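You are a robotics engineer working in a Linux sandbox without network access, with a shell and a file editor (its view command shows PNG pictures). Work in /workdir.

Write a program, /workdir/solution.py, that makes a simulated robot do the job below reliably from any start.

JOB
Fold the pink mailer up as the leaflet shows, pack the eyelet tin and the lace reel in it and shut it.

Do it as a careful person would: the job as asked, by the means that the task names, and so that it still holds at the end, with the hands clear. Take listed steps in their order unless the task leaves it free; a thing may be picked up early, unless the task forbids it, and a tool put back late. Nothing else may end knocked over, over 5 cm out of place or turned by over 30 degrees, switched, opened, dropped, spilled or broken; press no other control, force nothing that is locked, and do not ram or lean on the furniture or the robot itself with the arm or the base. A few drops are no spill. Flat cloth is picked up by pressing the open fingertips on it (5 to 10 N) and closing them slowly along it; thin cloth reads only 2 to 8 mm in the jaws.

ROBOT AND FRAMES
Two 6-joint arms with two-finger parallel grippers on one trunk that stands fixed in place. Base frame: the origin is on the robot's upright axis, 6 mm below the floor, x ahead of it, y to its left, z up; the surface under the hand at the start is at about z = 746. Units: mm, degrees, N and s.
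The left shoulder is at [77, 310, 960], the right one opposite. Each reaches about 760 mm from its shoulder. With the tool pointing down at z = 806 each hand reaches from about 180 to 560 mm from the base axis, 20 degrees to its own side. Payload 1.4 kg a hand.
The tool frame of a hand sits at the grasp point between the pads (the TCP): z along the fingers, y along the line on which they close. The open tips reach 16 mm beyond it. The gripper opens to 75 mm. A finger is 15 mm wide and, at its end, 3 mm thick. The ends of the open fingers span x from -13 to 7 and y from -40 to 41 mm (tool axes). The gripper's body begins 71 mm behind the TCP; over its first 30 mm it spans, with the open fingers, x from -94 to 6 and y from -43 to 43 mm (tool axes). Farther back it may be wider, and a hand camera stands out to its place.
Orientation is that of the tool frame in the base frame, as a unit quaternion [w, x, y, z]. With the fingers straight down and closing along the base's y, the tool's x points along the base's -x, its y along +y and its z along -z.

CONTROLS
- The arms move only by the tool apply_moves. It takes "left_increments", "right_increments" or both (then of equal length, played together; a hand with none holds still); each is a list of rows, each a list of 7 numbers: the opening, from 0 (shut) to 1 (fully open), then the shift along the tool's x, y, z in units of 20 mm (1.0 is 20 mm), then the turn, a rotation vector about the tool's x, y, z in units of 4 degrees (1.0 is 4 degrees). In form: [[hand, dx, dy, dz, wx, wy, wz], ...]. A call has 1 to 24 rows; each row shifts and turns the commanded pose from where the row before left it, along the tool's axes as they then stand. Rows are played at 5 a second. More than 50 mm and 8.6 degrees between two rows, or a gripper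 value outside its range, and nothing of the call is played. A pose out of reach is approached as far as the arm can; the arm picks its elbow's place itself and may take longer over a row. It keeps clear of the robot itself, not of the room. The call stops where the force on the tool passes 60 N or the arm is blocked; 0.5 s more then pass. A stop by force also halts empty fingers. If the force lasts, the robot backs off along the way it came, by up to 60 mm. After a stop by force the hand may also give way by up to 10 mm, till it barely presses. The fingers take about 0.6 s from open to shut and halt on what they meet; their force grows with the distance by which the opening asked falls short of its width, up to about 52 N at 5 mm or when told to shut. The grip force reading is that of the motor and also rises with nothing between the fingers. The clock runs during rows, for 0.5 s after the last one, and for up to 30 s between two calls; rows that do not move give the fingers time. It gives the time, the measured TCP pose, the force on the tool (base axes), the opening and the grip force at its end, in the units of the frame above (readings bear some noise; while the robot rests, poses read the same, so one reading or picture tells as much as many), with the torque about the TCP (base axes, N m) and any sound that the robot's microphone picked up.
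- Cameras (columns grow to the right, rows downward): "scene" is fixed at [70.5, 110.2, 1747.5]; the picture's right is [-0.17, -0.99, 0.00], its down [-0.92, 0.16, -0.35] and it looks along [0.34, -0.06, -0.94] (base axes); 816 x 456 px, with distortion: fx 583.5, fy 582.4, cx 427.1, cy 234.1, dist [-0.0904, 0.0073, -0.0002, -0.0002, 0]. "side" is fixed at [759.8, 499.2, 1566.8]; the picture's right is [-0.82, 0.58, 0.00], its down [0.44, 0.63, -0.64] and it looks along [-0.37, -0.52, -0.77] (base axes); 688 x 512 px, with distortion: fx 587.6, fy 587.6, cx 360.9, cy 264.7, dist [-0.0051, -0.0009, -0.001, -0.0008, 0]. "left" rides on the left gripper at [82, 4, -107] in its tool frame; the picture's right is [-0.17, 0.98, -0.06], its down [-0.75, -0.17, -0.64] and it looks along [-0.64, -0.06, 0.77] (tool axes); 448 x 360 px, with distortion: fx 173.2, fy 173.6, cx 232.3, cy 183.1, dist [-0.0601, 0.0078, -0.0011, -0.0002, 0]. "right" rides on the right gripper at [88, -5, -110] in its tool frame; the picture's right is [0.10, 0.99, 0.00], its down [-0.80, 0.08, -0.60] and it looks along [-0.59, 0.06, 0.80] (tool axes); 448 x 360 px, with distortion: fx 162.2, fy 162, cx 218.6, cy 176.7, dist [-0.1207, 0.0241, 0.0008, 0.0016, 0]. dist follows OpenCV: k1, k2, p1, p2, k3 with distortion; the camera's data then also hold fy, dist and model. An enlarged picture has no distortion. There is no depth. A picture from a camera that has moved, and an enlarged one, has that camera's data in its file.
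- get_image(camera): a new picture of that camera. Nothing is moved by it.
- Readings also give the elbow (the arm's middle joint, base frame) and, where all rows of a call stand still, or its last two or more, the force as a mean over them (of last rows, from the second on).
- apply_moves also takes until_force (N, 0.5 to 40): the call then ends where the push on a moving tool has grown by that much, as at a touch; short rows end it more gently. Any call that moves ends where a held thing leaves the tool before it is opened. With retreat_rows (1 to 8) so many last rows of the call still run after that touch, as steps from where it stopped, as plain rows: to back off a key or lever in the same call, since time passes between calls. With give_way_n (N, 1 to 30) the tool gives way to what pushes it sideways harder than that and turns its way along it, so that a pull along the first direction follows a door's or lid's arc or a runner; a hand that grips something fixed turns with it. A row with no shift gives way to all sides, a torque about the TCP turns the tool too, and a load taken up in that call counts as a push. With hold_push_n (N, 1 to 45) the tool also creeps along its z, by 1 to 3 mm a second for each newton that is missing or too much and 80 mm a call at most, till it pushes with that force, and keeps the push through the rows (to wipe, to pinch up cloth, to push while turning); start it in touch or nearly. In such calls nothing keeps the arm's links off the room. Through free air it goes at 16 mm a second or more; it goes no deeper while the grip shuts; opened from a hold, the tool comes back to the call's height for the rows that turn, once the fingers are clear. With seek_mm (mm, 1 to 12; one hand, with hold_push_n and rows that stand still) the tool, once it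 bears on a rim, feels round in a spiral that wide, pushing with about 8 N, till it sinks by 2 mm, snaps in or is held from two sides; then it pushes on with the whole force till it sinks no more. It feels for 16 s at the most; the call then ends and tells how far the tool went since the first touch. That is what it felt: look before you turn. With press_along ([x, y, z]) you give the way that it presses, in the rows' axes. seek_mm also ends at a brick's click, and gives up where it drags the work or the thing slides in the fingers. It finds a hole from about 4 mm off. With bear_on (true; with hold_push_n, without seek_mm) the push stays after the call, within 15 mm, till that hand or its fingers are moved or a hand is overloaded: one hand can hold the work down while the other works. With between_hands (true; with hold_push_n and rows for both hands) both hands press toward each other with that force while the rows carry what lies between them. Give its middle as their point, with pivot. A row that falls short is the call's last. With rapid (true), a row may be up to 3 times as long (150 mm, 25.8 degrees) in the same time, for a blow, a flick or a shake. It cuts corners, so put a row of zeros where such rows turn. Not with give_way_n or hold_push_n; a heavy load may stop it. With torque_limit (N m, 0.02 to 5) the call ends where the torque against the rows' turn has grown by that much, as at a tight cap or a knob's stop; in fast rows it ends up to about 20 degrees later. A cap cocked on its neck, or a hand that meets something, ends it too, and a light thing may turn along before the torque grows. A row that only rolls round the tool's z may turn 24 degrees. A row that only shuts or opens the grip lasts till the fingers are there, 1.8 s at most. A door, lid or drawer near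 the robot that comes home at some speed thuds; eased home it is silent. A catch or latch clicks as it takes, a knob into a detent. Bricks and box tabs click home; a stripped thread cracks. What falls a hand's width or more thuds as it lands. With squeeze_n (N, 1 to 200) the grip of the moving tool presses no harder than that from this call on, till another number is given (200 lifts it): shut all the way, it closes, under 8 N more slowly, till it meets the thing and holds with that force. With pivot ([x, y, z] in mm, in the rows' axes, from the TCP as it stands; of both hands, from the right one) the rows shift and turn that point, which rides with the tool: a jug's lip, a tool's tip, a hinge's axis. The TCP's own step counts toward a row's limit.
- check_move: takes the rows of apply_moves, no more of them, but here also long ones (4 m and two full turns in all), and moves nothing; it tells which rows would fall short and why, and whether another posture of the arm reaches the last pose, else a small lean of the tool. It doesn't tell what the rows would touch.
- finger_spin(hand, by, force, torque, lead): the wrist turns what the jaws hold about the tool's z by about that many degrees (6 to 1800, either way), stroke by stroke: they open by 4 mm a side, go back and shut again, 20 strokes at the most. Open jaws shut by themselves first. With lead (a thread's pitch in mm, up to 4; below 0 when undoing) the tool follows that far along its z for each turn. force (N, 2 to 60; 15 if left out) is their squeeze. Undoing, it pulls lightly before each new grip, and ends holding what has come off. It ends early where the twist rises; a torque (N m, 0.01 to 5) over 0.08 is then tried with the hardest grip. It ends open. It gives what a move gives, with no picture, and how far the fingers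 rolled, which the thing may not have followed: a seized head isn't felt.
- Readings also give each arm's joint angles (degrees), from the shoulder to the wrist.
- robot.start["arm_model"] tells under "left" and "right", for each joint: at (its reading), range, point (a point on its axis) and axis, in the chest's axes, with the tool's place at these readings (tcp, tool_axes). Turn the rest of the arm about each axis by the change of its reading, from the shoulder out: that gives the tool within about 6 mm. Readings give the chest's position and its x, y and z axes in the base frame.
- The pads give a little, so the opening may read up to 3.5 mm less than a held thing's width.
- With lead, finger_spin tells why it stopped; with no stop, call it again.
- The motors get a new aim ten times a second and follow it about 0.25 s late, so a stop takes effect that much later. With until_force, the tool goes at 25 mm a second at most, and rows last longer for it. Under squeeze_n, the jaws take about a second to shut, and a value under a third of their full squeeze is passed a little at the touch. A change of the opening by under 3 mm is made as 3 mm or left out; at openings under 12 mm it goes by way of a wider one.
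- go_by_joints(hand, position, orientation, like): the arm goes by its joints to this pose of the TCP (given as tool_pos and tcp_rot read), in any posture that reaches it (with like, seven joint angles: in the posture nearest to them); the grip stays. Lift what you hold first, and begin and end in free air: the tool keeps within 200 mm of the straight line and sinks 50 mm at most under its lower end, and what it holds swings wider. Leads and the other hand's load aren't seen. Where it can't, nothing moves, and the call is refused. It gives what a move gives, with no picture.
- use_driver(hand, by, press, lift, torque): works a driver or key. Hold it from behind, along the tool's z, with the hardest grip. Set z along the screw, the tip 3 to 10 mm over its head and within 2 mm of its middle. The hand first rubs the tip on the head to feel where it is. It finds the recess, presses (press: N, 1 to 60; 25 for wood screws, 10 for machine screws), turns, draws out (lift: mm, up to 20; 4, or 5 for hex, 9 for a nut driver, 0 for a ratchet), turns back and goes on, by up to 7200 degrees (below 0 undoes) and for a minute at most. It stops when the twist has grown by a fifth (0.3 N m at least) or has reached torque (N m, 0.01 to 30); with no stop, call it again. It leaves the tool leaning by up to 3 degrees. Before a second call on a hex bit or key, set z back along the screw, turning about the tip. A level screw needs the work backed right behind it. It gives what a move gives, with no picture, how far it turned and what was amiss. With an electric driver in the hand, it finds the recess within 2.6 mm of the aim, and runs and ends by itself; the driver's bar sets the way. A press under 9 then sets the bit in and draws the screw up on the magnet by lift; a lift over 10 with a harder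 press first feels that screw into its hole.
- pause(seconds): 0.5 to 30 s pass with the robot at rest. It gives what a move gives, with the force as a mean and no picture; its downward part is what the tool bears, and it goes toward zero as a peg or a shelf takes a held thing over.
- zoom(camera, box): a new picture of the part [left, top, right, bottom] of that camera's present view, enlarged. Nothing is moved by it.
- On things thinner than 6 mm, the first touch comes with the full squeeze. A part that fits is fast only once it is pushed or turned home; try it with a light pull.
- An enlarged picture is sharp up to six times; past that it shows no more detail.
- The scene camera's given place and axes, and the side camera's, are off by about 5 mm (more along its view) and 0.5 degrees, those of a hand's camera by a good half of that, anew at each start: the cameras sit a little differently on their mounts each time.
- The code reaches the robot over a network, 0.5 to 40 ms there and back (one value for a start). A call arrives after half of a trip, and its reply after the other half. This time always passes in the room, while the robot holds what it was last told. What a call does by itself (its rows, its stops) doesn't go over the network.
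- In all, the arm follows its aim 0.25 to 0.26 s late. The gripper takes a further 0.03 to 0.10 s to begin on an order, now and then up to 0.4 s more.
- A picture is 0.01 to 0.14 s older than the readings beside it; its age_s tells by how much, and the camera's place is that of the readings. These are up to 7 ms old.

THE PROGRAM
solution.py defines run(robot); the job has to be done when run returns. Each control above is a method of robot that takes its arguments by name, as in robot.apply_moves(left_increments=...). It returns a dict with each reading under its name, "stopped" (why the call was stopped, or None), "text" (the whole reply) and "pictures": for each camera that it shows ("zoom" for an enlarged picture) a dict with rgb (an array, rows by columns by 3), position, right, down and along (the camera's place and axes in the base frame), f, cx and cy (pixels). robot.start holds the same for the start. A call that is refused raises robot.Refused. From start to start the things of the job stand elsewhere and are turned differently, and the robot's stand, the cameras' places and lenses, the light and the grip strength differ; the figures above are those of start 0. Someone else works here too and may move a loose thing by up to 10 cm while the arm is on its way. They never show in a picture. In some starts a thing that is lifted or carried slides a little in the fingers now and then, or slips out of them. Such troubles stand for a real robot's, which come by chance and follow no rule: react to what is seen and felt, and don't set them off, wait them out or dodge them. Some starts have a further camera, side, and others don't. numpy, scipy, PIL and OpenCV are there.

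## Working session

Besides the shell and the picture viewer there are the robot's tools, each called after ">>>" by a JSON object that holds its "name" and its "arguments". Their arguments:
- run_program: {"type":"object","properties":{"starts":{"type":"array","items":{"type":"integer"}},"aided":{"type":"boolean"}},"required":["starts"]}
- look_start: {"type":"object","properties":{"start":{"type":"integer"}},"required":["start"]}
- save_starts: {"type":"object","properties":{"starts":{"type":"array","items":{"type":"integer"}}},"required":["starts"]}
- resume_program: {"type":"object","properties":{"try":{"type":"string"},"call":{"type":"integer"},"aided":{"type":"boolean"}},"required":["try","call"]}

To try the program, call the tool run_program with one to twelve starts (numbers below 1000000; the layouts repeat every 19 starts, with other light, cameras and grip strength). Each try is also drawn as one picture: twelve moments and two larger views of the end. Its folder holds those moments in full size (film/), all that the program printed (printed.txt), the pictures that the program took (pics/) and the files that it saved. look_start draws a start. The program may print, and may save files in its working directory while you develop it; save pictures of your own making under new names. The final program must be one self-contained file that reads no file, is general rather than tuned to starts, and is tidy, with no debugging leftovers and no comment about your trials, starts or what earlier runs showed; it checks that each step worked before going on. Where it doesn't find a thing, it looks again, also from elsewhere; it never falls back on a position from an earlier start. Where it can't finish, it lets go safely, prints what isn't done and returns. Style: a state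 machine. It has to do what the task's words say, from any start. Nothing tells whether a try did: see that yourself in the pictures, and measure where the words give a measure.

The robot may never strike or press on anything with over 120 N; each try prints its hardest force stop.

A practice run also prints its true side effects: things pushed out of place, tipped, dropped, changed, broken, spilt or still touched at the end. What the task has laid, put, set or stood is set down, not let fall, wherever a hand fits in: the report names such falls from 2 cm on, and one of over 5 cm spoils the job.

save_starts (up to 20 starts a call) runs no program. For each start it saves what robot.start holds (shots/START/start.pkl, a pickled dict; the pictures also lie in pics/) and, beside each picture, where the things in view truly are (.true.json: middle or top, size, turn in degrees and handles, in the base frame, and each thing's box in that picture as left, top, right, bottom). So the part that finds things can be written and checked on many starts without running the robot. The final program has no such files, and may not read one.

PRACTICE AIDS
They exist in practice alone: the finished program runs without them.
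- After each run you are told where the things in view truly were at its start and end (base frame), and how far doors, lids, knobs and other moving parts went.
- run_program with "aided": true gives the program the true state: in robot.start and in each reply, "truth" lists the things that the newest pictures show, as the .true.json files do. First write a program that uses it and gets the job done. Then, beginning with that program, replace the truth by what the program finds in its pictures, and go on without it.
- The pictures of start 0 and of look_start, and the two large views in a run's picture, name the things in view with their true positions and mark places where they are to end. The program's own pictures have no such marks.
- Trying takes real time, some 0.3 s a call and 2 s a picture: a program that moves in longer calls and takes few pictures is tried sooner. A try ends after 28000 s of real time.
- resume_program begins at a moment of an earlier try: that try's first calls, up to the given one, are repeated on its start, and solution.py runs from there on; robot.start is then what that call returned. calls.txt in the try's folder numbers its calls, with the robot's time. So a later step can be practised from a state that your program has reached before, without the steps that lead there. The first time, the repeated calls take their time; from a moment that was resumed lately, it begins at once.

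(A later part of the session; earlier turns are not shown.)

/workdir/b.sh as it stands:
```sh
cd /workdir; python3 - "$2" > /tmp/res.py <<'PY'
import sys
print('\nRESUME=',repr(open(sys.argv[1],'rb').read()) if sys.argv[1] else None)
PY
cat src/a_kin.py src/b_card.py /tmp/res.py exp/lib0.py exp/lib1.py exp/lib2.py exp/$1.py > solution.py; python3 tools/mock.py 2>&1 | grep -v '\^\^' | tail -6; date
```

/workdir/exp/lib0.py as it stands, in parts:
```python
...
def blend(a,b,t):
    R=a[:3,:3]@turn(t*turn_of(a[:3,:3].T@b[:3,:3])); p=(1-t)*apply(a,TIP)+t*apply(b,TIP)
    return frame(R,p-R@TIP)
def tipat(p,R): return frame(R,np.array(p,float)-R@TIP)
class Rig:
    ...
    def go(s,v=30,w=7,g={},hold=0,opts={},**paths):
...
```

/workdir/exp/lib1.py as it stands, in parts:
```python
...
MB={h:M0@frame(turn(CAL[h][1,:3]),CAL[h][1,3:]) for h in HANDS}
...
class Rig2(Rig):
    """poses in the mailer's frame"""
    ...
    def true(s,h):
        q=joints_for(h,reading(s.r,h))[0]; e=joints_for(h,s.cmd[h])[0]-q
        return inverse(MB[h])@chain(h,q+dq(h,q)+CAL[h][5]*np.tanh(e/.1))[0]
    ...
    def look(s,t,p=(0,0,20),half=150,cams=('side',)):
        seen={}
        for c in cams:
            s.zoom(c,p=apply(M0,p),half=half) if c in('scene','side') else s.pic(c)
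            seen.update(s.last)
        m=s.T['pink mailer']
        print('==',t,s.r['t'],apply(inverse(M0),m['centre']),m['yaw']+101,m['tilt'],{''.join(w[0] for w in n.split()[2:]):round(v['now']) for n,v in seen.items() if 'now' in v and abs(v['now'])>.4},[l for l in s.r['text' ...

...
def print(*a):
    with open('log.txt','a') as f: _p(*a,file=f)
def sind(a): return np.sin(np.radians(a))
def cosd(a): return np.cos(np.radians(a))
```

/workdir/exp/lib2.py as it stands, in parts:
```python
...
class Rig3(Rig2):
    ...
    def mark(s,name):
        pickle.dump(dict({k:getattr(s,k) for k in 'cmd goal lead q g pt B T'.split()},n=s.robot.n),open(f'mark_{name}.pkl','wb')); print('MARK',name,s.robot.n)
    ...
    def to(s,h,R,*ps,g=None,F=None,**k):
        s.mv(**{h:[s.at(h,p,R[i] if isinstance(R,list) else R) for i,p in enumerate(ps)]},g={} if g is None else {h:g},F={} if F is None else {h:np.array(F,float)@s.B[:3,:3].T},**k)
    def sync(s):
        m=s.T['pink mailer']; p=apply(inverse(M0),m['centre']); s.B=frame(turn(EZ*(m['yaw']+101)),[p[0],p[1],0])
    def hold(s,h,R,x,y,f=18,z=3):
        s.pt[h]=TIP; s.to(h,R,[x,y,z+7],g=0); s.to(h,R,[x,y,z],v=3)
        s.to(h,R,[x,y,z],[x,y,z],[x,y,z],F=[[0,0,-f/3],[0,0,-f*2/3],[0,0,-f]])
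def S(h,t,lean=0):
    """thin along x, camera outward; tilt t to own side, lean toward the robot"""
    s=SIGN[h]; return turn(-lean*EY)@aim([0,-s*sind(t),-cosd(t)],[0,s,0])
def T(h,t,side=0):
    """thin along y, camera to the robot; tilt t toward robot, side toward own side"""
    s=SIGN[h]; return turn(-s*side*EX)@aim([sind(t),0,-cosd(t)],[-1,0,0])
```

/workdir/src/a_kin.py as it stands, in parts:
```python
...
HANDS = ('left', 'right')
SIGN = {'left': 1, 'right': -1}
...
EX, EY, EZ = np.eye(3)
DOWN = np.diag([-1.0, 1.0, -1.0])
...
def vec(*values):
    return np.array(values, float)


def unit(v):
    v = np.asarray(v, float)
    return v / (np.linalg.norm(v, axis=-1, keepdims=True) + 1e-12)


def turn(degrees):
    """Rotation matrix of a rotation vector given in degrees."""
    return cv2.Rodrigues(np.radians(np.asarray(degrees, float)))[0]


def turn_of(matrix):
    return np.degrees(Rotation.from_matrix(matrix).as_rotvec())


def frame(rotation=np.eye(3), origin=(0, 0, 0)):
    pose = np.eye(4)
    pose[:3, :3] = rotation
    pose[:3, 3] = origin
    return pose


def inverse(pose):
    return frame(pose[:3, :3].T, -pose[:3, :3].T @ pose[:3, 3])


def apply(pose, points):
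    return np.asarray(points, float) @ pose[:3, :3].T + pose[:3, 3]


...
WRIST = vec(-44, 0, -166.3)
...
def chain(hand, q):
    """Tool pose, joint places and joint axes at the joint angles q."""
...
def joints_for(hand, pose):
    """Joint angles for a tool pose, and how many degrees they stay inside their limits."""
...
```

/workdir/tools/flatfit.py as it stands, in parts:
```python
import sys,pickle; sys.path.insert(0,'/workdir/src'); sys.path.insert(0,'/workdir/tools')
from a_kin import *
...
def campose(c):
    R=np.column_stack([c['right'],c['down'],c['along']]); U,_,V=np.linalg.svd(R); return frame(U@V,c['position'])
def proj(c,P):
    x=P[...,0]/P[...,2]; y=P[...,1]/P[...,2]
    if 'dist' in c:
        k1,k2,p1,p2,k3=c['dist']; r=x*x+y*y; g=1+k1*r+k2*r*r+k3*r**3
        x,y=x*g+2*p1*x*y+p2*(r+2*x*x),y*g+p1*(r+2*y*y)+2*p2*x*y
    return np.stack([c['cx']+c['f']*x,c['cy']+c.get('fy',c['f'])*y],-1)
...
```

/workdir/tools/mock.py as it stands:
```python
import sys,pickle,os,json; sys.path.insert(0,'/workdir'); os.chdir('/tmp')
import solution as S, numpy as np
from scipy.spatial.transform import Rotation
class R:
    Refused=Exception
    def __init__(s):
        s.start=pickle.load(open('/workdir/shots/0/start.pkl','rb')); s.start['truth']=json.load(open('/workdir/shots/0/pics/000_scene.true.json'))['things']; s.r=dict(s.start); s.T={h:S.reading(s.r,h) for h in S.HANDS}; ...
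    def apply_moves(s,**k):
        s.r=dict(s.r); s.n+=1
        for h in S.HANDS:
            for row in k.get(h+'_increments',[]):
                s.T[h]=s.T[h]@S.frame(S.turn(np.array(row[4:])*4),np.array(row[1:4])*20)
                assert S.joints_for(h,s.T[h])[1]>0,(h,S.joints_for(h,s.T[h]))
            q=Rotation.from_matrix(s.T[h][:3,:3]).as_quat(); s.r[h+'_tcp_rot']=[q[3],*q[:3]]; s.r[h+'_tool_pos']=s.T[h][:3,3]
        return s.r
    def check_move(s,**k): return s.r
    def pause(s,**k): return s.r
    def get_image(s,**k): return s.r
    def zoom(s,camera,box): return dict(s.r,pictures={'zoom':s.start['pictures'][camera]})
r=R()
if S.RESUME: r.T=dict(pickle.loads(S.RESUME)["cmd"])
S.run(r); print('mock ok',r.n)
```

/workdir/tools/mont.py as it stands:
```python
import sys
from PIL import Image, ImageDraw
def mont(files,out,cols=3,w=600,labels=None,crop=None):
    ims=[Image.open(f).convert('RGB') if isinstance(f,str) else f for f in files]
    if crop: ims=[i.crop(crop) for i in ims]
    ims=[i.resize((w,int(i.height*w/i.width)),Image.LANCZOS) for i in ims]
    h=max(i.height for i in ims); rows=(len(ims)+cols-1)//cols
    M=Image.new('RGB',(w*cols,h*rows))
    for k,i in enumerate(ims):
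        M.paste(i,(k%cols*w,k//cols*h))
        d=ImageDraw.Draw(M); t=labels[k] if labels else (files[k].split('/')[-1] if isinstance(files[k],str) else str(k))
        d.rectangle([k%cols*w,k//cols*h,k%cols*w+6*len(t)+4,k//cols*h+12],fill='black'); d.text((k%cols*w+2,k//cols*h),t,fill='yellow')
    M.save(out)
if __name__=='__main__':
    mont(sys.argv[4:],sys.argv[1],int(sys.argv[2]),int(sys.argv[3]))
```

View /workdir/v/m.png

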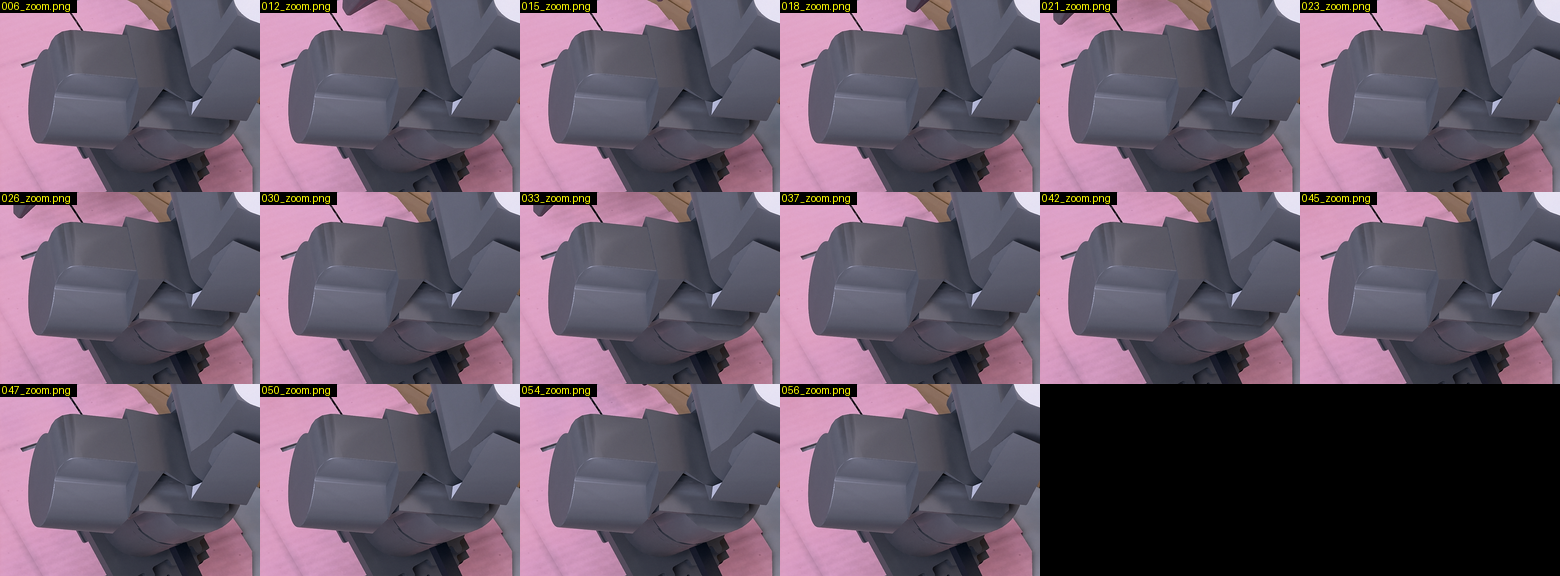

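```bash
cd /workdir && cat > exp/e7.py <<'EOF'
def run(robot):
    G=Rig3(robot); rng=np.random.default_rng(0); out=[]
    G.go(**{h:[tipat([330,260*SIGN[h],880],DOWN)] for h in HANDS},g=dict(left=0,right=0))
    def rows(h,ps,g):
        o=[];c=G.cmd[h]
        for p in ps: d=inverse(c)@p; c=p; o.append([g,*(d[:3,3]/20),*(turn_of(d[:3,:3])/4)])
        return o
    def ok(h,ps):
        return min(joints_for(h,p)[1] for p in ps+[blend(G.cmd[h],ps[0],t) for t in (.25,.5,.75)])>3
    t0=time.time()
    while len(out)<(160 if hasattr(robot,'finger_spin') else 3):
        h=HANDS[len(out)%2]; s=SIGN[h]
        R=turn([s*rng.uniform(-55,10),rng.uniform(-45,25),0])@turn(EZ*(rng.uniform(-120,50)*s))@DOWN
        y=s*rng.uniform(-80,220); z=rng.uniform(745,860); g=float(rng.integers(2))
        ps=[tipat([x,y,z],R) for x in np.linspace(400,130,19)]
        if not ok(h,ps): continue
        out.append(dict(kind='body',ps={h:ps},g=g,text=robot.check_move(**{h+'_increments':rows(h,ps,g)})['text']))
    print(time.time()-t0); n=len(out)
    while len(out)<2*n:
        P={}; g=float(rng.integers(2)); x0=rng.uniform(380,460)
        for h in HANDS:
            s=SIGN[h]; R=turn([s*rng.uniform(-50,5),rng.uniform(-40,25),0])@turn(EZ*(rng.uniform(-120,50)*s))@DOWN
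            x=x0+rng.uniform(-40,40); z=rng.uniform(745,810)
            P[h]=[tipat([x,y*s,z],R) for y in np.linspace(170,-50,23)]
        if not all(ok(h,P[h]) for h in HANDS): continue
        out.append(dict(kind='arms',ps=P,g=g,text=robot.check_move(**{h+'_increments':rows(h,P[h],g) for h in HANDS})['text']))
    print(time.time()-t0)
    pickle.dump(out,open('chk.pkl','wb'))
    if hasattr(robot,'finger_spin'):
        for k in range(2):
            p=tipat([330,-260+40*k,900],turn(EZ*20*k)@DOWN); q=Rotation.from_matrix(p[:3,:3]).as_quat()
            r=robot.go_by_joints(hand='right',position=list(p[:3,3]),orientation=[q[3],*q[:3]]); print(p[:3,3],r['text'])
            r=robot.apply_moves(right_increments=[[0,0,0,-1,0,0,0],[0,0,0,1,0,0,0]]); print(r['right_tool_pos'])
EOF
sh b.sh e7
```

```text
mock ok 1
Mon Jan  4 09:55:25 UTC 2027
```

>>> {"name": "run_program", "arguments": {"starts": [0], "aided": true}}

```text
start 0: the program ran to its end; ended at 20 s after 325 calls; force stops 0; side effects: none; picture: runs/015_start0/film.png
truly, at the start (base frame, mm): pink mailer middle [334.0, -16.0, 748.0], turned -101.0 degrees; eyelet tin middle [511.0, 215.0, 754.0], turned -42.0 degrees; pink mailer inside top [338.0, -17.0, 749.0], turned -101.0 degrees; lace reel middle [435.0, -224.0, 755.0], turned 5.0 degrees; spacer strip middle [227.0, 436.0, 759.0], turned 12.0 degrees; board rest middle [239.0, 494.0, 752.0], turned -6.0 degrees; spacer strip middle [240.0, 534.0, 759.0], turned -12.0 degrees; spacer strip middle [237.0, 389.0, 759.0], turned 12.0 degrees; pink mailer right inner wall middle [301.0, -189.0, 748.0], turned to -0.0 degrees (shut 90.0, open 0.0); pink mailer right wall top middle [307.0, -157.0, 748.0], turned to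 -0.0 degrees (shut 90.0, open 0.0); spacer strip middle [178.0, 485.0, 755.0], turned -26.0 degrees; pink mailer right back ear middle [393.0, -126.0, 748.0], turned to 0.0 degrees (shut 90.0, open 0.0); pink mailer right outer wall middle [314.0, -124.0, 748.0], turned to -0.0 degrees (shut 90.0, open 0.0); book back board middle [359.0, 513.0, 769.0], turned -78.0 degrees; spacer strip middle [197.0, 577.0, 756.0], turned 12.0 degrees; pink mailer right lid wing middle [472.0, -134.0, 748.0], turned to 0.0 degrees (shut 90.0, open 0.0)
truly, at the end (base frame, mm): pink mailer middle [334.0, -16.0, 748.0], turned -101.0 degrees; eyelet tin middle [511.0, 215.0, 754.0], turned -42.0 degrees; pink mailer inside top [338.0, -17.0, 749.0], turned -101.0 degrees; lace reel middle [435.0, -224.0, 755.0], turned 5.0 degrees; book page middle [356.0, 318.0, 760.0], turned -78.0 degrees; book page middle [276.0, 301.0, 760.0], turned -78.0 degrees; board rest middle [316.0, 310.0, 751.0], turned -78.0 degrees; pink mailer right inner wall middle [301.0, -189.0, 748.0], turned to -0.0 degrees (shut 90.0, open 0.0); pink mailer right wall top middle [307.0, -157.0, 748.0], turned to -0.0 degrees (shut 90.0, open 0.0); pink mailer left inner wall middle [368.0, 156.0, 748.0], turned to -0.0 degrees (shut 90.0, open 0.0); thumb nut middle [421.0, 359.0, 752.0], turned 143.0 degrees; pink mailer right outer wall middle [314.0, -124.0, 748.0], turned to -0.0 degrees (shut 90.0, open 0.0); pink mailer left wall top middle [361.0, 124.0, 748.0], turned to -0.0 degrees (shut 90.0, open 0.0); thumb nut middle [466.0, 308.0, 752.0], turned 102.0 degrees; pink mailer right back ear middle [393.0, -126.0, 748.0], turned to 0.0 degrees (shut 90.0, open 0.0); spacer strip middle [237.0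, 389.0, 759.0], turned 12.0 degrees
truly, parts that move: pink mailer right inner wall turns from 90 (shut) to 0 (open) degrees: -0 at the start, -0 to -0 on the way, -0 at the end; pink mailer right wall top turns from 90 (shut) to 0 (open) degrees: -0 at the start, -0 to -0 on the way, -0 at the end; pink mailer right back ear turns from 90 (shut) to 0 (open) degrees: 0 at the start, 0 to 0 on the way, 0 at the end; pink mailer right outer wall turns from 90 (shut) to 0 (open) degrees: -0 at the start, -0 to -0 on the way, -0 at the end; pink mailer right lid wing turns from 90 (shut) to 0 (open) degrees: 0 at the start, 0 to 0 on the way, 0 at the end; pink mailer left inner wall turns from 90 (shut) to 0 (open) degrees: -0 at the start, -0 to -0 on the way, -0 at the end; pink mailer left wall top turns from 90 (shut) to 0 (open) degrees: -0 at the start, -0 to -0 on the way, -0 at the end
```

```bash
cd /workdir && d=$(ls -dt runs/*/ | head -1); grep -v '^left\|^chest' $d/log.txt | cut -c1-300; python3 -c "
import pickle
D=pickle.load(open('$d/chk.pkl','rb'))
for d in D[:3]+D[160:164]: print(d['text'][:700],'\n')
"
```

```text
20.665632247924805
44.9842209815979
[ 330. -260.  916.] t: 17.2
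right_tool_pos: [327.4, -258.7, 909.9]
right_tcp_rot: [-0.009, 0.002, 1.0, 0.001]
right_contact_force: [0.1, 1.1, -2.8]
right_torque: [-0.01, -0.07, -0.04]
right_gripper_width: 0.0
right_finger_force: 37.7
right_joint angles: [7.4, 12.2, 0.0, 107.4, 61.4, 89.7, 7.6]
right_elbow: [135.0, -290.0, 1218.0]
[331.2, -258.0, 918.3]
[ 330. -220.  916.] t: 19.0
right_tool_pos: [326.8, -221.4, 915.8]
right_tcp_rot: [-0.001, -0.166, 0.986, 0.002]
right_contact_force: [-4.2, -0.9, -1.4]
right_torque: [-0.01, -0.01, -0.07]
right_gripper_width: 0.0
right_finger_force: 37.4
right_joint angles: [16.7, 12.7, 0.0, 105.2, 62.3, 89.8, -2.5]
right_elbow: [134.9, -277.9, 1217.9]
[331.4, -219.4, 918.5]
left hand would fall short: row 16, 17, 18, 19 (row 16: the arm would meet the robot's body; short by 15.0 mm and 0.0 degrees; no clear posture reaches the last pose from here) 

right hand would fall short: row 15, 16, 17, 18, 19 (row 15: the arm would meet the robot's body; short by 10.0 mm and 0.0 degrees; no clear posture reaches the last pose from here) 

left hand would fall short: row 10, 11, 12, 13, 14, 15, 16, 17, 18, 19 (row 10: the arm would meet the robot's body; short by 12.0 mm and 0.0 degrees; no clear posture reaches the last pose from here) 

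left hand would fall short: row 18, 19, 20 (row 18: the arm would meet the other arm; short by 5.0 mm and 0.0 degrees; another posture of the arm reaches the last pose)
right hand would fall short: row 19, 20 (row 19: the arm would meet the other arm; short by 10.0 mm and 0.0 degrees; another posture of the arm reaches the last pose) 

left hand would fall short: row 20, 21, 22 (row 20: the arm would meet the other arm; short by 10.0 mm and 0.0 degrees; another posture of the arm reaches the last pose)
right hand would fall short: row 21, 22 (row 21: the arm would meet the other arm; short by 10.0 mm and 0.0 degrees; another posture of the arm reaches the last pose) 

every row is in reach 

every row is in reach 
```

```bash
cd /workdir && cat > tools/t6.py <<'EOF'
import sys,pickle,re; sys.path.insert(0,'/workdir/src')
from a_kin import *
np.set_printoptions(precision=1,suppress=True,linewidth=200)
D=pickle.load(open('/workdir/runs/015_start0/chk.pkl','rb'))
B=[]
for d in D:
    if d['kind']!='body': continue
    (h,ps),=d['ps'].items(); m=re.search(r"\(row (\d+): the arm would meet the robot's body; short by ([\d.]+) mm",d['text'])
    if not m or int(m[1])==1: continue
    p=ps[int(m[1])-1].copy(); p[0,3]+=float(m[2]); B.append((h,p,d['g']))
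print(len(B))
from collections import Counter
print(Counter((d['kind'],re.sub(r'[\d.]+,? ?','',d['text'])[:90]) for d in D))
import numpy as np
pts={'cam':(85,0,-115),'wrist':WRIST,'cyl':(-44,0,-110),'tip':(0,0,16),'b1':(-44,0,-76)}
im=np.full((700,1500,3),255,'u1')
for h,p,g in B:
    q=joints_for(h,p)[0]; P=chain(h,q)[1]
    L={k:apply(p,v) for k,v in pts.items()}; L['j4']=P[3]
    k=min(L,key=lambda k:L[k][0]-dict(cam=25,wrist=35,cyl=30,tip=0,b1=45,j4=30)[k]); v=L[k]
    c=dict(cam=(0,0,255),wrist=(255,0,0),cyl=(0,160,0),tip=(0,0,0),b1=(200,0,200),j4=(0,200,200))[k]
    cv2.circle(im,(int(v[0]*2.5),int((1080-v[2])*2)),3,c,-1); cv2.circle(im,(int(750+v[0]*2.5),int(650-abs(v[1])*1.6)),3,c,-1)
for x in range(0,300,50):
    for o in (0,750): cv2.line(im,(int(x*2.5)+o,0),(int(x*2.5)+o,700),(200,200,200)); cv2.putText(im,str(x),(int(x*2.5)+o,12),0,.4,0)
for z in range(750,1080,50): cv2.putText(im,str(z),(0,(1080-z)*2),0,.4,0)
for y in range(0,400,50): cv2.putText(im,str(y),(750,int(650-y*1.6)),0,.4,0)
cv2.imwrite('/workdir/v/m.png',im)
EOF
python3 tools/t6.py
```

```text
160
Counter({('arms', 'every row is in reach'): 92, ('body', "left hand would fall short: row (row : the arm would meet the robot's body; short by mm an"): 80, ('body', "right hand would fall short: row (row : the arm would meet the robot's body; short by mm a"): 80, ('arms', 'left hand would fall short: row (row : the arm would meet the other arm; short by mm and d'): 67, ('arms', 'right hand would fall short: row (row : the arm would meet the other arm; short by mm and '): 1})
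```

View /workdir/v/m.png

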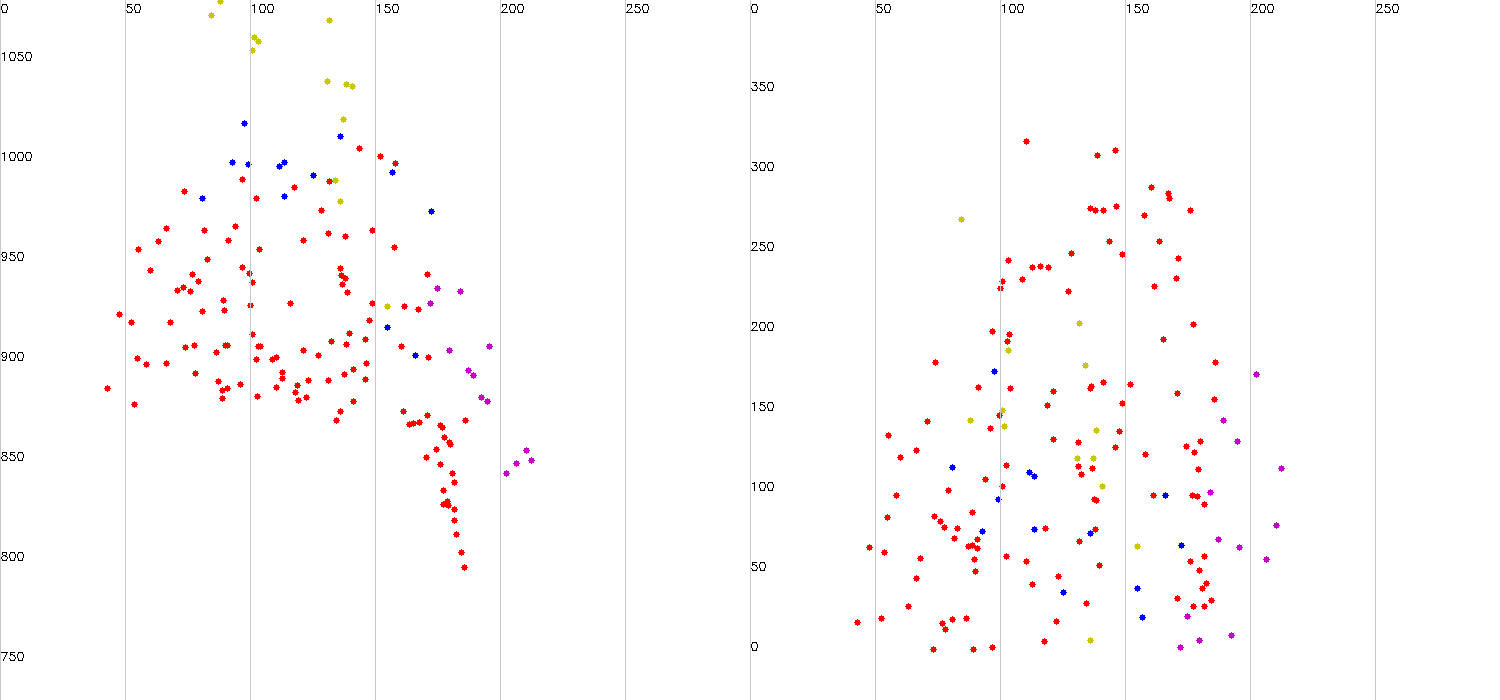

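```bash
cd /workdir && cat > tools/hand.py <<'EOF'
import sys; sys.path.insert(0,'/workdir/src')
from a_kin import *
exec(open('/workdir/src/b_card.py').read())
def hand_points(w,step=5,wrist=True):
    P=[]
    for z in np.r_[np.arange(16,-64,-step),-64]:
        x0=np.interp(-z,[-16,-5,34,46,53],[-5,-13,-50,-70,-93]); t=np.interp(-z,[-16,10,53],[3,6.5,24])
        for x in np.linspace(x0,6.5,int((6.5-x0)/step)+2):
            for s in (1,-1): P+=[(x,s*w/2,z),(x,s*(w/2+t),z)] if x>-52 else [(x,s*min(w/2+8,41),z)]
    for z in (-64,-88):
        for x in np.linspace(-94,7,int(100/step/2)+1):
            for y in np.linspace(-41,41,int(80/step/2)+1): P.append((x,y,z))
    for z in np.arange(-88,-190,-step*2):
        for a in np.arange(0,6.28,.4): P.append((-44+29*np.cos(a),29*np.sin(a),z))
    for d in np.ndindex(2,2,2): P.append(vec(85,0,-115)+(np.array(d)*2-1)*14)
    for t in np.linspace(0,1,8):
        for y in (-12,12): P.append((1-t)*vec(-15,y,-125)+t*vec(75,y,-130))
    return np.array(P,float)
EOF
cat >> tools/t6.py <<'EOF'
from hand import hand_points
from scipy.spatial import cKDTree
def arm(h,p,g):
    q=joints_for(h,p)[0]; T,P,A=chain(h,q); o=[apply(p,hand_points(g*75,8))]
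    for c,a in ((P[3],A[3]),(P[4],A[4])):
        u=unit(np.cross(a,[.3,.5,.8])); v=np.cross(a,u)
        o.append([c+a*k+30*(u*np.cos(t)+v*np.sin(t)) for k in (-35,0,35) for t in np.arange(0,6.28,.5)])
    return np.vstack(o)
A=[arm(*b) for b in B]
def dist(P,x):
    d=np.stack([P[:,0]-x[0],P[:,2]-x[1]],-1); a=np.linalg.norm(np.maximum(d,0),axis=1)+np.minimum(d.max(1),0)
    d=np.stack([np.hypot(P[:,0]-60,abs(P[:,1])-300)-x[2],P[:,2]-1010],-1); b=np.linalg.norm(np.maximum(d,0),axis=1)+np.minimum(d.max(1),0)
    return np.minimum(a,b)
r=least_squares(lambda x:[dist(P,x).min()-x[3] for P in A],[150,845,50,10],loss='soft_l1'); print(r.x,np.percentile(r.fun,[0,5,25,50,75,95,100]))
for (h,p,g),P,e in zip(B,A,r.fun):
    if abs(e)>14: k=dist(P,r.x).argmin(); print(round(e),g,P[k],apply(inverse(p),P[k]),joints_for(h,p)[0])
E=[];free=[]
for d in D:
    if d['kind']!='arms': continue
    m=re.findall(r"(\w+) hand would[^\n]*?\(row (\d+): the arm would meet the other arm; short by ([\d.]+) mm",d['text'])
    def gap(p):
        a,b=[arm(h,p[h],d['g']) for h in HANDS]; e,j=cKDTree(b).query(a); i=e.argmin(); return e[i],apply(inverse(p['left']),a[i]),apply(inverse(p['right']),b[j[i]])
    n=min([int(k[1]) for k in m]+[24])
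    free.append(min(gap({h:d['ps'][h][i] for h in HANDS})[0] for i in range(max(1,n-1))))
    if m: E.append((n,d['g'],*gap({h:d['ps'][h][n-1] for h in HANDS})))
print(np.percentile([e[2] for e in E],[0,5,25,50,75,95,100]),np.percentile(free,[0,5,25,50,75]))
for e in E[:12]: print(e)
EOF
python3 tools/t6.py | tail -42 | cut -c1-170
```

```text
[191.3 876.1  87.8 -29.5] [-26.8 -19.4  -8.4  -0.1   4.1   8.2  24.7]
-15 1.0 [146.4 -62.4 831.8] [ -5.6 -42.7   0. ] [ 85.   26.1 108.   29.  114.5 -31.8]
-15 1.0 [144.5  16.5 831.4] [  6.5 -49.7 -24. ] [ 62.3   9.7 154.2 -32.1  84.3  99.6]
-23 0.0 [ 87.9 321.  909.3] [  99.  -14. -129.] [  7.2 -32.2 160.9  31.1  62.4 -24.7]
25 1.0 [140.1 168.4 871.3] [  99.   14. -101.] [ 44.   -1.2 146.9   1.9  46.1   2.2]
-19 1.0 [142.7 147.  820.1] [  6.5 -49.7 -24. ] [ 44.1  14.9 138.8  31.7  79.7 -21.6]
-18 1.0 [142.7 -19.3 828.6] [-17.7  42.7   0. ] [ 79.   25.9 109.4  50.8 111.9 -10.7]
-21 1.0 [141.1  90.3 819.4] [  6.5 -61.5 -64. ] [ 60.6  22.1 134.2  17.5  93.4 -21.8]
-22 1.0 [139.6  30.4 824.6] [-11.7 -42.7  -0. ] [ 64.8  14.8 125.4  30.2  79.2 -40.2]
-15 1.0 [147.1 218.  827. ] [  6.5  59.5 -48. ] [ 27.9   6.  152.8  21.6  83.3  63.1]
-20 1.0 [141.5  16.8 826. ] [ 6.5 41.6  8. ] [ 71.1   9.4 129.3  17.1  94.9  -1.2]
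-21 1.0 [140.8 -38.  820.1] [  6.5 -40.5  16. ] [ 72.7  11.8 126.3  16.   94.   -4.4]
-19 1.0 [139.4  67.1 827.6] [ 6.5 40.5 16. ] [ 46.  -13.2 157.9   9.1  73.5  97.4]
-22 1.0 [140.2 197.7 820.1] [  6.5 -43.7  -8. ] [ 45.9  -2.3 148.9  33.3  88.9 -31.8]
-16 1.0 [139.8 173.2 830.7] [ 6.5 40.5 16. ] [ 39.  -29.9 156.8  39.2  90.5  88.9]
-14 1.0 [147.7 -15.4 826.4] [  6.5 -42.7   0. ] [ 70.2   6.9 136.    7.   96.5   0.6]
-19 1.0 [142.1 -50.2 827.7] [-25.3  43.7  -8. ] [ 49.5   2.8 154.2  -7.5  54.1 -56.6]
-19 1.0 [143.2 143.  827.6] [ -9.3 -46.4 -16. ] [ 74.7 -12.3 156.5  18.5 115.1 -24.8]
-15 1.0 [147.   51.1 826.3] [-40.5  49.7 -24. ] [ 72.8  33.8 101.3  44.9  99.7 -21.1]
-19 1.0 [ 142.5 -147.1  824. ] [-25.3  43.7  -8. ] [ 37.7  -3.5 152.7  24.4  60.3 -78.1]
-19 1.0 [142.4 149.2 826.8] [  6.5 -42.7   0. ] [ 74.4  -7.4 147.6  32.1 115.9  -5.4]
-19 1.0 [ 143.2 -167.1  823.6] [ 6.5 42.7  0. ] [ 53.1 -26.8 160.5  23.1  91.6 -24.4]
-17 1.0 [ 137.3 -177.7  829.6] [ 6.5 40.5 16. ] [ 51.2 -61.7 168.4  36.5  78.5 -57.2]
-18 1.0 [ 143.6 -133.1  828. ] [-32.7  49.7 -24. ] [ 37.5   2.2 153.7  14.   54.3 -79.3]
-18 1.0 [143.9 111.4 779.7] [ 6.5 40.5 16. ] [ 31.3  18.3 144.5  17.5  56.7  57.4]
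-27 1.0 [134.9 159.6 819.8] [  6.5 -40.5  16. ] [ 27.6   4.4 144.3  37.1  63.1 -31.5]
-16 1.0 [145.6 -66.3 827.5] [  6.5 -49.7 -24. ] [ 63.7  28.6 114.1  22.9  81.5  22.1]
15 1.0 [142.5 -60.6 861.7] [  6.5 -37.5  16. ] [ 56.2  18.9 117.8  26.   61.6  18.3]
-21 1.0 [140.9 -28.3 822.2] [  6.5 -40.5  16. ] [ 68.5   0.5 150.3 -18.1  78.7 -30.2]
[ 0.4  0.6  1.3  1.7  2.5  5.8 46.1] [0.3 0.4 0.7 0.9 1.6]
(18, 0.0, np.float64(0.45462490334852684), array([-5.,  0.,  8.]), array([-25.3,   0. ,  -8. ]))
(20, 1.0, np.float64(1.8639495582675043), array([  6.5,  37.5, -24. ]), array([-24.1,  37.5, -64. ]))
(22, 0.0, np.float64(1.6031856082711429), array([ -8.6,  22. , -48. ]), array([ -9.3,  -8.9, -16. ]))
(20, 1.0, np.float64(1.7770299923194894), array([ -30.4,  -25.6, -120. ]), array([-43.5,  41. , -64. ]))
(22, 0.0, np.float64(1.0181084431193559), array([-43.5, -41. , -88. ]), array([  6.5, -22. , -48. ]))
(20, 0.0, np.float64(0.511961019625095), array([-9.4,  6.2, -8. ]), array([-23.1, -18.7, -40. ]))
(22, 1.0, np.float64(0.9992720810583394), array([-24.1,  61.5, -56. ]), array([-24.1,  37.5, -56. ]))
(20, 0.0, np.float64(1.5833877175612907), array([ -1.4,   0. , -16. ]), array([ -1.3,   0. , -24. ]))
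(16, 0.0, np.float64(46.122336040920594), array([ -16.3,  -36.7, -162.9]), array([  99.,  -14., -101.]))
(17, 0.0, np.float64(3.3402318921678797), array([  6.5,   0. , -32. ]), array([  7.,  41., -64.]))
(21, 1.0, np.float64(2.093358672294775), array([  10.7,  -12. , -126.4]), array([ -1.1,  37.5, -48. ]))
(17, 1.0, np.float64(2.1902921566537117), array([ -1.3, -53. , -32. ]), array([ 0.7, 37.5,  8. ]))
```

```bash
cd /workdir; cat > tools/t7.py <<'EOF'
from flatfit import *
import json
from mont import mont
from PIL import Image
ims=[]
for k in range(19):
    s=pickle.load(open(f'shots/{k}/start.pkl','rb')); th={}
    for c in ('left','right','side','scene'):
        try: th.update({t['name']:t for t in json.load(open(f'shots/{k}/pics/000_{c}.true.json'))['things']})
        except Exception as e: pass
    m=th['pink mailer']; z=m['centre'][2]; c=s['pictures']['scene']
    X,Y=np.meshgrid(np.arange(900,50,-3.),np.arange(520,-520,-3.),indexing='ij')
    u=proj(c,apply(inverse(campose(c)),np.stack([X,Y,X*0+z],-1))).astype('f4'); im=cv2.remap(c['rgb'],u[...,0],u[...,1],1)
    cv2.line(im,(0,243),(400,243),(255,255,0)); cv2.drawMarker(im,(173,167),(0,255,0)); ims.append(Image.fromarray(im))
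    M=frame(turn(EZ*(m['yaw']+90)),m['centre'])
    print(k,m['centre'][:2],m['yaw']+90,*[apply(inverse(M),th[n]['centre'])[:2].round() if n in th else None for n in ('eyelet tin','lace reel')])
mont(ims,'v/m.png',5,347)
EOF
python3 tools/t7.py
```

```text
0 [334.0, -16.0] -11.0 [130. 261.] [ 139. -185.]
1 [266.0, 50.0] -3.0 [ 90. 278.] [ 138. -232.]
2 [381.0, -137.0] -7.0 [112. 200.] [  70. -192.]
3 [363.0, -92.0] -1.0 [225. 194.] [ 236. -264.]
4 [436.0, -11.0] 9.0 [296. 264.] [ 152. -192.]
5 [234.0, 114.0] 0.0 [136. 204.] [245. -92.]
6 [429.0, 142.0] 13.0 [ 133. -169.] [161. 212.]
7 [268.0, -76.0] -38.0 [ 15. 302.] [ 130. -227.]
8 [369.0, 134.0] 21.0 [ 142. -192.] [128. 204.]
9 [330.0, -178.0] -17.0 [131. 199.] [ 228. -168.]
10 [471.0, 31.0] 4.0 [206. 247.] [ 150. -199.]
11 [421.0, -40.0] -13.0 [ 124. -188.] [200. 221.]
12 [338.0, -62.0] -44.0 [ 96. 265.] [ 130. -195.]
13 [290.0, 125.0] -1.0 [ 135. -262.] [118. 207.]
14 [324.0, 67.0] -6.0 [ 178. -269.] [149. 206.]
15 [438.0, 26.0] -51.0 [ 91. 217.] [ 119. -160.]
16 [435.0, -28.0] 17.0 [253. 186.] [ 129. -207.]
17 [390.0, 85.0] -5.0 [186. 162.] [ 125. -274.]
18 [304.0, 71.0] -35.0 [109. 228.] [ 267. -262.]
```

View /workdir/v/m.png

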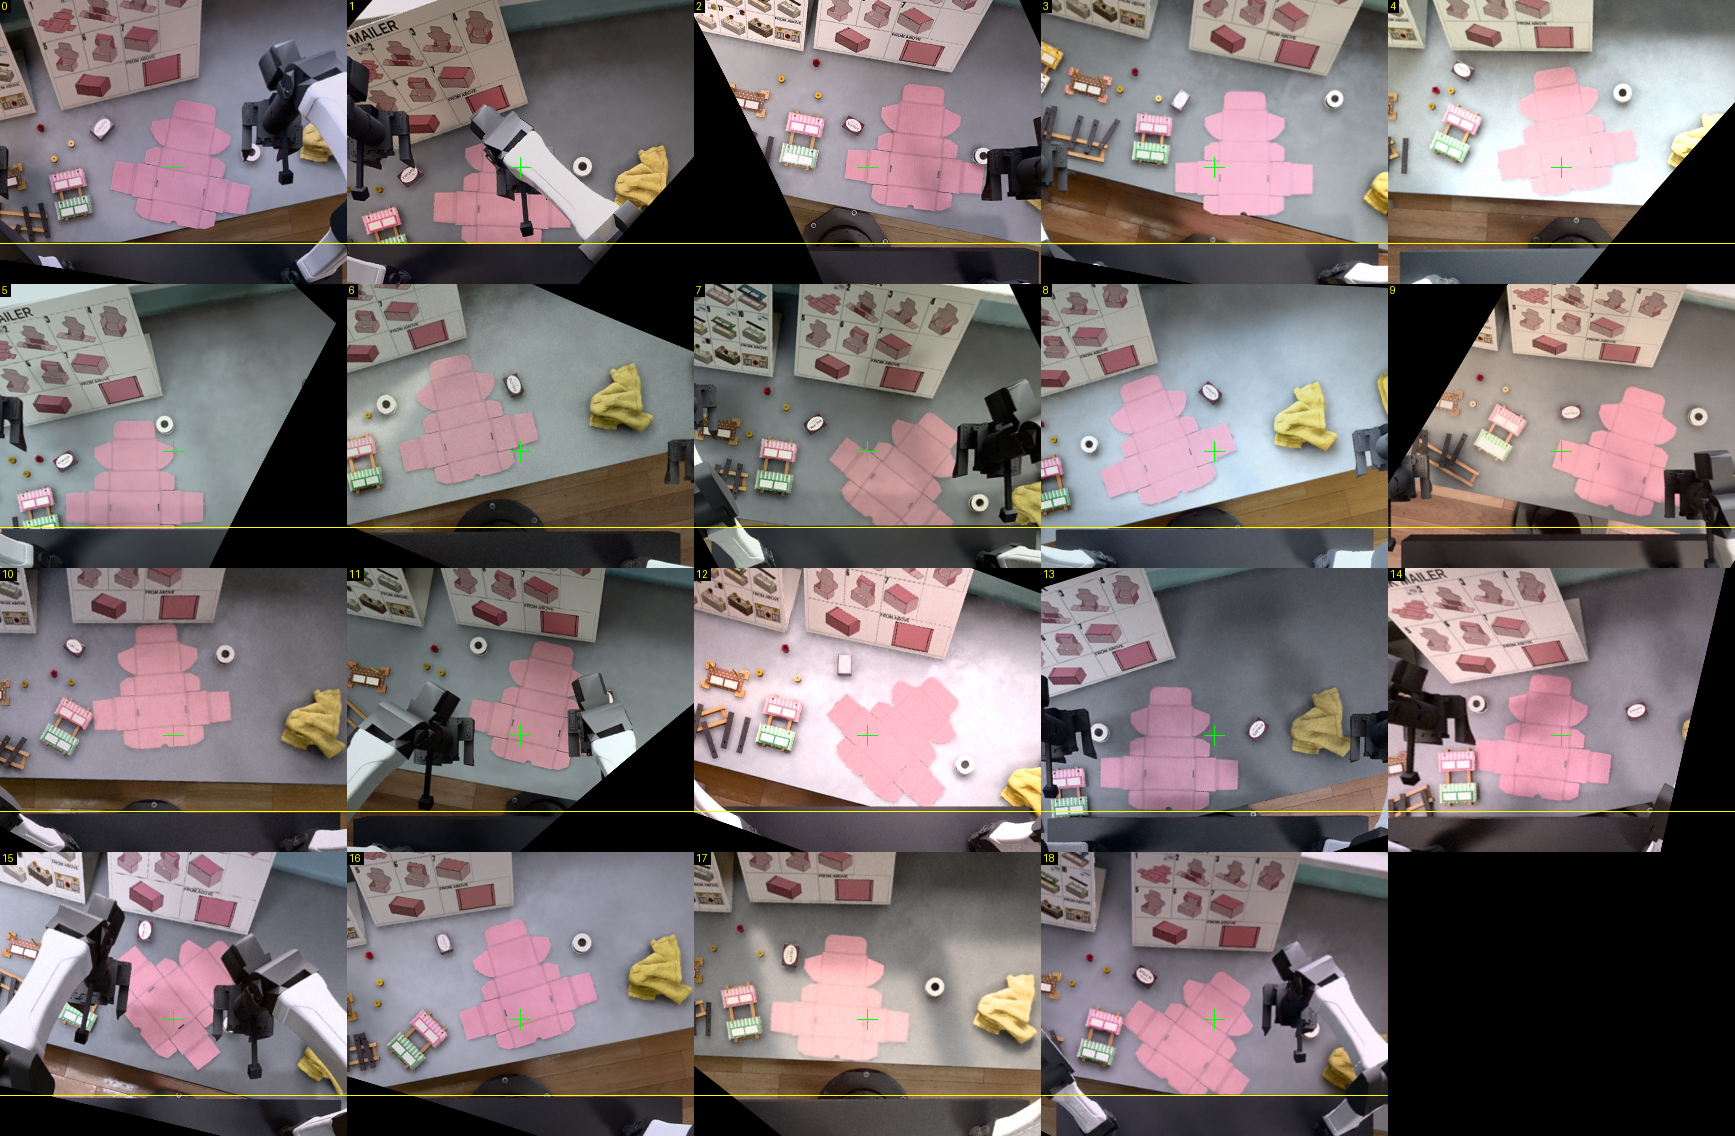

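```bash
cd /workdir && python3 - <<'EOF'
s=open('tools/mock.py').read()
s=s.replace("import solution as S, numpy as np","import solution as S, numpy as np\nsys.path.insert(0,'/workdir/tools'); from hand import hand_points\nfrom scipy.spatial import cKDTree")
s=s.replace("r=R()\n","""_mv=S.Rig2.mv
def mv(s,**k):
    import traceback
    old=dict(s.goal); _mv(s,**k); n=max(len(k.get(h,[])) for h in S.HANDS); worst={}
    for i in range(n):
        new={h:k[h][min(i,len(k[h])-1)] if h in k else old[h] for h in S.HANDS}
        for t in ((.33,.66,1) if n<6 else (1,)):
            L={h:hand_points(s.g[h]*75,8) for h in S.HANDS}; P={h:S.apply(S.blend(old[h],new[h],t),L[h]) for h in S.HANDS}
            m={'hands':cKDTree(P['left']).query(P['right'])[0].min()-10}
            for h in S.HANDS:
                W=S.apply(S.MB[h],P[h]); m['block '+h]=np.maximum(W[:,0]-168,W[:,2]-858).min(); m['table '+h]=P[h][L[h][:,2]<-20,2].min()-8
            for a in m: worst[a]=min(worst.get(a,99),m[a])
        old=new
    w={a:round(v) for a,v in worst.items() if v<0}
    if w: print('WARN',w,[f.line[:70] for f in traceback.extract_stack() if f.name not in('mv','to','<module>')][-1:])
S.Rig2.mv=mv
r=R()
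""")
open('tools/mock.py','w').write(s)
EOF
sed -i 's/tail -6/tail -14/' b.sh
cat > exp/e8.py <<'EOF'
def run(robot):
    G=Rig3(robot); l,r='left','right'
    L=lambda t,c=('right',):G.look(t,(60,-40,30),130,c)
    RL=T(l,15,45); RR=T(r,15,8)
    G.mv(left=[tipat([167,20,100],RL)],right=[tipat([167,-132,100],RR)],g=dict(left=0,right=0))
    G.hold(l,RL,167,20); L('start',('scene',)); G.sync()
    x=167
    G.to(r,RR,[x,-130,30],[x,-130,5]); G.to(r,RR,[x,-128,-1],v=2,F=[0,0,-1],say='down')
    f=8; G.to(r,RR,[x,-122,-1],[x,-122,-1],v=2,F=[[0,1,-1],[0,f,-2]],say='push')
    an=range(5,36,5)
    G.to(r,RR,*[[x,-69.5-52.5*cosd(a),52.5*sind(a)-1] for a in an],v=6,F=[[0,f*cosd(a)+1.5*sind(a),1.5*cosd(a)-f*sind(a)] for a in an],say='up'); L('lift')
    G.to(r,RR,*[[x,-69.5-k*cosd(35),k*sind(35)] for k in (52.5,68)]); L('rel')
    G.to(l,RL,[167,20,3],[167,20,30]); RL=T(l,0,50); G.to(l,RL,[-25,40,30]); G.hold(l,RL,-25,40); L('held',('scene',)); G.sync(); G.mark('wing')
    RR=T(r,0,45); G.to(r,RR,[x,-135,30],[x,-132,3]); G.to(r,RR,[x,-114,2],v=3,say='under'); L('under')
    W=lambda a,rad,y:[49+rad*cosd(a)+6*sind(a),y,rad*sind(a)-3*cosd(a)]
    K=[(6,118,-110,48),(12,118,-105,55),(20,115,-98,65),(28,112,-88,75),(35,105,-70,80),(45,90,-58,80)]
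    G.to(r,[T(r,0,k[3]) for k in K],*[W(*k[:3]) for k in K],v=6,say='raise'); L('raise')
    K=[(60,72,-58,78),(75,56,-60,70),(90,54,-60,65),(105,54,-60,60)]
    G.to(r,[T(r,0,k[3]) for k in K],*[W(*k[:3]) for k in K],v=6,say='raise',F=[[-2*sind(k[0]),0,2*cosd(k[0])] for k in K]); L('raise')
    G.mark('raised')
    G.to(r,T(r,0,60),W(70,54,-60)); G.to(l,RL,[-25,40,3],[-25,40,20]); RL=T(l,0,45); G.to(l,RL,[0,135,20]); G.hold(l,RL,0,135); L('held',('scene','right'))
    RR=T(r,0,55)
    for wait in (0,15,30):
        an=range(80,181,10)
        G.to(r,RR,*[W(a,54,-50) for a in an],v=9,say='fold',F=[[-3*sind(a),0,4*cosd(a)] for a in an]); L('fold',('scene','right'))
        if wait: G.r=G.robot.pause(seconds=wait)
        G.to(r,RR,*[W(a,54,-50) for a in range(180,59,-20)],v=15); L('rel')
    G.mark('back')
EOF
sh b.sh e8
```

```text
mock ok 31
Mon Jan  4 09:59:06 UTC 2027
```

>>> {"name": "run_program", "arguments": {"starts": [0], "aided": true}}

```text
start 0: the program ran to its end; ended at 114 s after 51 calls; force stops 0; side effects: mailer left side is still touched; picture: runs/016_start0/film.png
truly, at the start (base frame, mm): pink mailer middle [334.0, -16.0, 748.0], turned -101.0 degrees; eyelet tin middle [511.0, 215.0, 754.0], turned -42.0 degrees; pink mailer inside top [338.0, -17.0, 749.0], turned -101.0 degrees; lace reel middle [435.0, -224.0, 755.0], turned 5.0 degrees; spacer strip middle [227.0, 436.0, 759.0], turned 12.0 degrees; board rest middle [239.0, 494.0, 752.0], turned -6.0 degrees; spacer strip middle [240.0, 534.0, 759.0], turned -12.0 degrees; spacer strip middle [237.0, 389.0, 759.0], turned 12.0 degrees; pink mailer right inner wall middle [301.0, -189.0, 748.0], turned to -0.0 degrees (shut 90.0, open 0.0); pink mailer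 right wall top middle [307.0, -157.0, 748.0], turned to -0.0 degrees (shut 90.0, open 0.0); spacer strip middle [178.0, 485.0, 755.0], turned -26.0 degrees; pink mailer right back ear middle [393.0, -126.0, 748.0], turned to 0.0 degrees (shut 90.0, open 0.0); pink mailer right outer wall middle [314.0, -124.0, 748.0], turned to -0.0 degrees (shut 90.0, open 0.0); book back board middle [359.0, 513.0, 769.0], turned -78.0 degrees; spacer strip middle [197.0, 577.0, 756.0], turned 12.0 degrees; pink mailer right lid wing middle [472.0, -134.0, 748.0], turned to 0.0 degrees (shut 90.0, open 0.0)
truly, at the end (base frame, mm): pink mailer middle [271.0, 16.0, 748.0], turned -102.0 degrees; eyelet tin middle [511.0, 215.0, 754.0], turned -42.0 degrees; pink mailer inside top [275.0, 15.0, 749.0], turned -102.0 degrees; lace reel middle [393.0, -273.0, 755.0], turned -1.0 degrees; pink mailer left wall top middle [302.0, 155.0, 748.0], turned to 0.4 degrees (shut 90.0, open 0.0); pink mailer left inner wall middle [309.0, 187.0, 748.0], turned to 0.3 degrees (shut 90.0, open 0.0); pink mailer left outer wall middle [294.0, 122.0, 748.0], turned to -0.0 degrees (shut 90.0, open 0.0); pink mailer left back ear middle [368.0, 93.0, 748.0], turned to 0.0 degrees (shut 90.0, open 0.0); pink mailer right lid wing middle [406.0, -105.0, 749.0], turned to 3.6 degrees (shut 90.0, open 0.0); pink mailer right back ear middle [327.0, -95.0, 748.0], turned to 0.0 degrees (shut 90.0, open 0.0); pink mailer left front ear middle [216.0, 126.0, 748.0], turned to 0.5 degrees (shut 90.0, open 0.0); pink mailer back wall middle [349.0, -1.0, 748.0], turned to 0.0 degrees (shut 90.0, open 0.0); pink mailer lid middle [425.0, -18.0, 748.0], turned to -0.0 degrees (shut 90.0, open 0.0); pink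 mailer left lid wing middle [444.0, 69.0, 748.0], turned to 0.1 degrees (shut 90.0, open 0.0); book page middle [276.0, 301.0, 760.0], turned -78.0 degrees; pink mailer right outer wall middle [248.0, -91.0, 748.0], turned to 0.1 degrees (shut 90.0, open 0.0)
truly, parts that move: pink mailer right inner wall turns from 90 (shut) to 0 (open) degrees: -0 at the start, -0.1 to -0 on the way, -0.1 at the end; pink mailer right wall top turns from 90 (shut) to 0 (open) degrees: -0 at the start, -0.1 to -0 on the way, -0.1 at the end; pink mailer right back ear turns from 90 (shut) to 0 (open) degrees: 0 at the start, 0 to 0 on the way, 0 at the end; pink mailer right outer wall turns from 90 (shut) to 0 (open) degrees: -0 at the start, -0 to 0.1 on the way, 0.1 at the end; pink mailer right lid wing turns from 90 (shut) to 0 (open) degrees: 0 at the start, 0 to 3.6 on the way, 3.6 at the end; pink mailer left back ear turns from 90 (shut) to 0 (open) degrees: 0 at the start, 0 to 0 on the way, 0 at the end; pink mailer left lid wing turns from 90 (shut) to 0 (open) degrees: 0 at the start, 0 to 0.1 on the way, 0.1 at the end; pink mailer back wall turns from 90 (shut) to 0 (open) degrees: -0 at the start, -0 to 0.2 on the way, 0 at the end
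```

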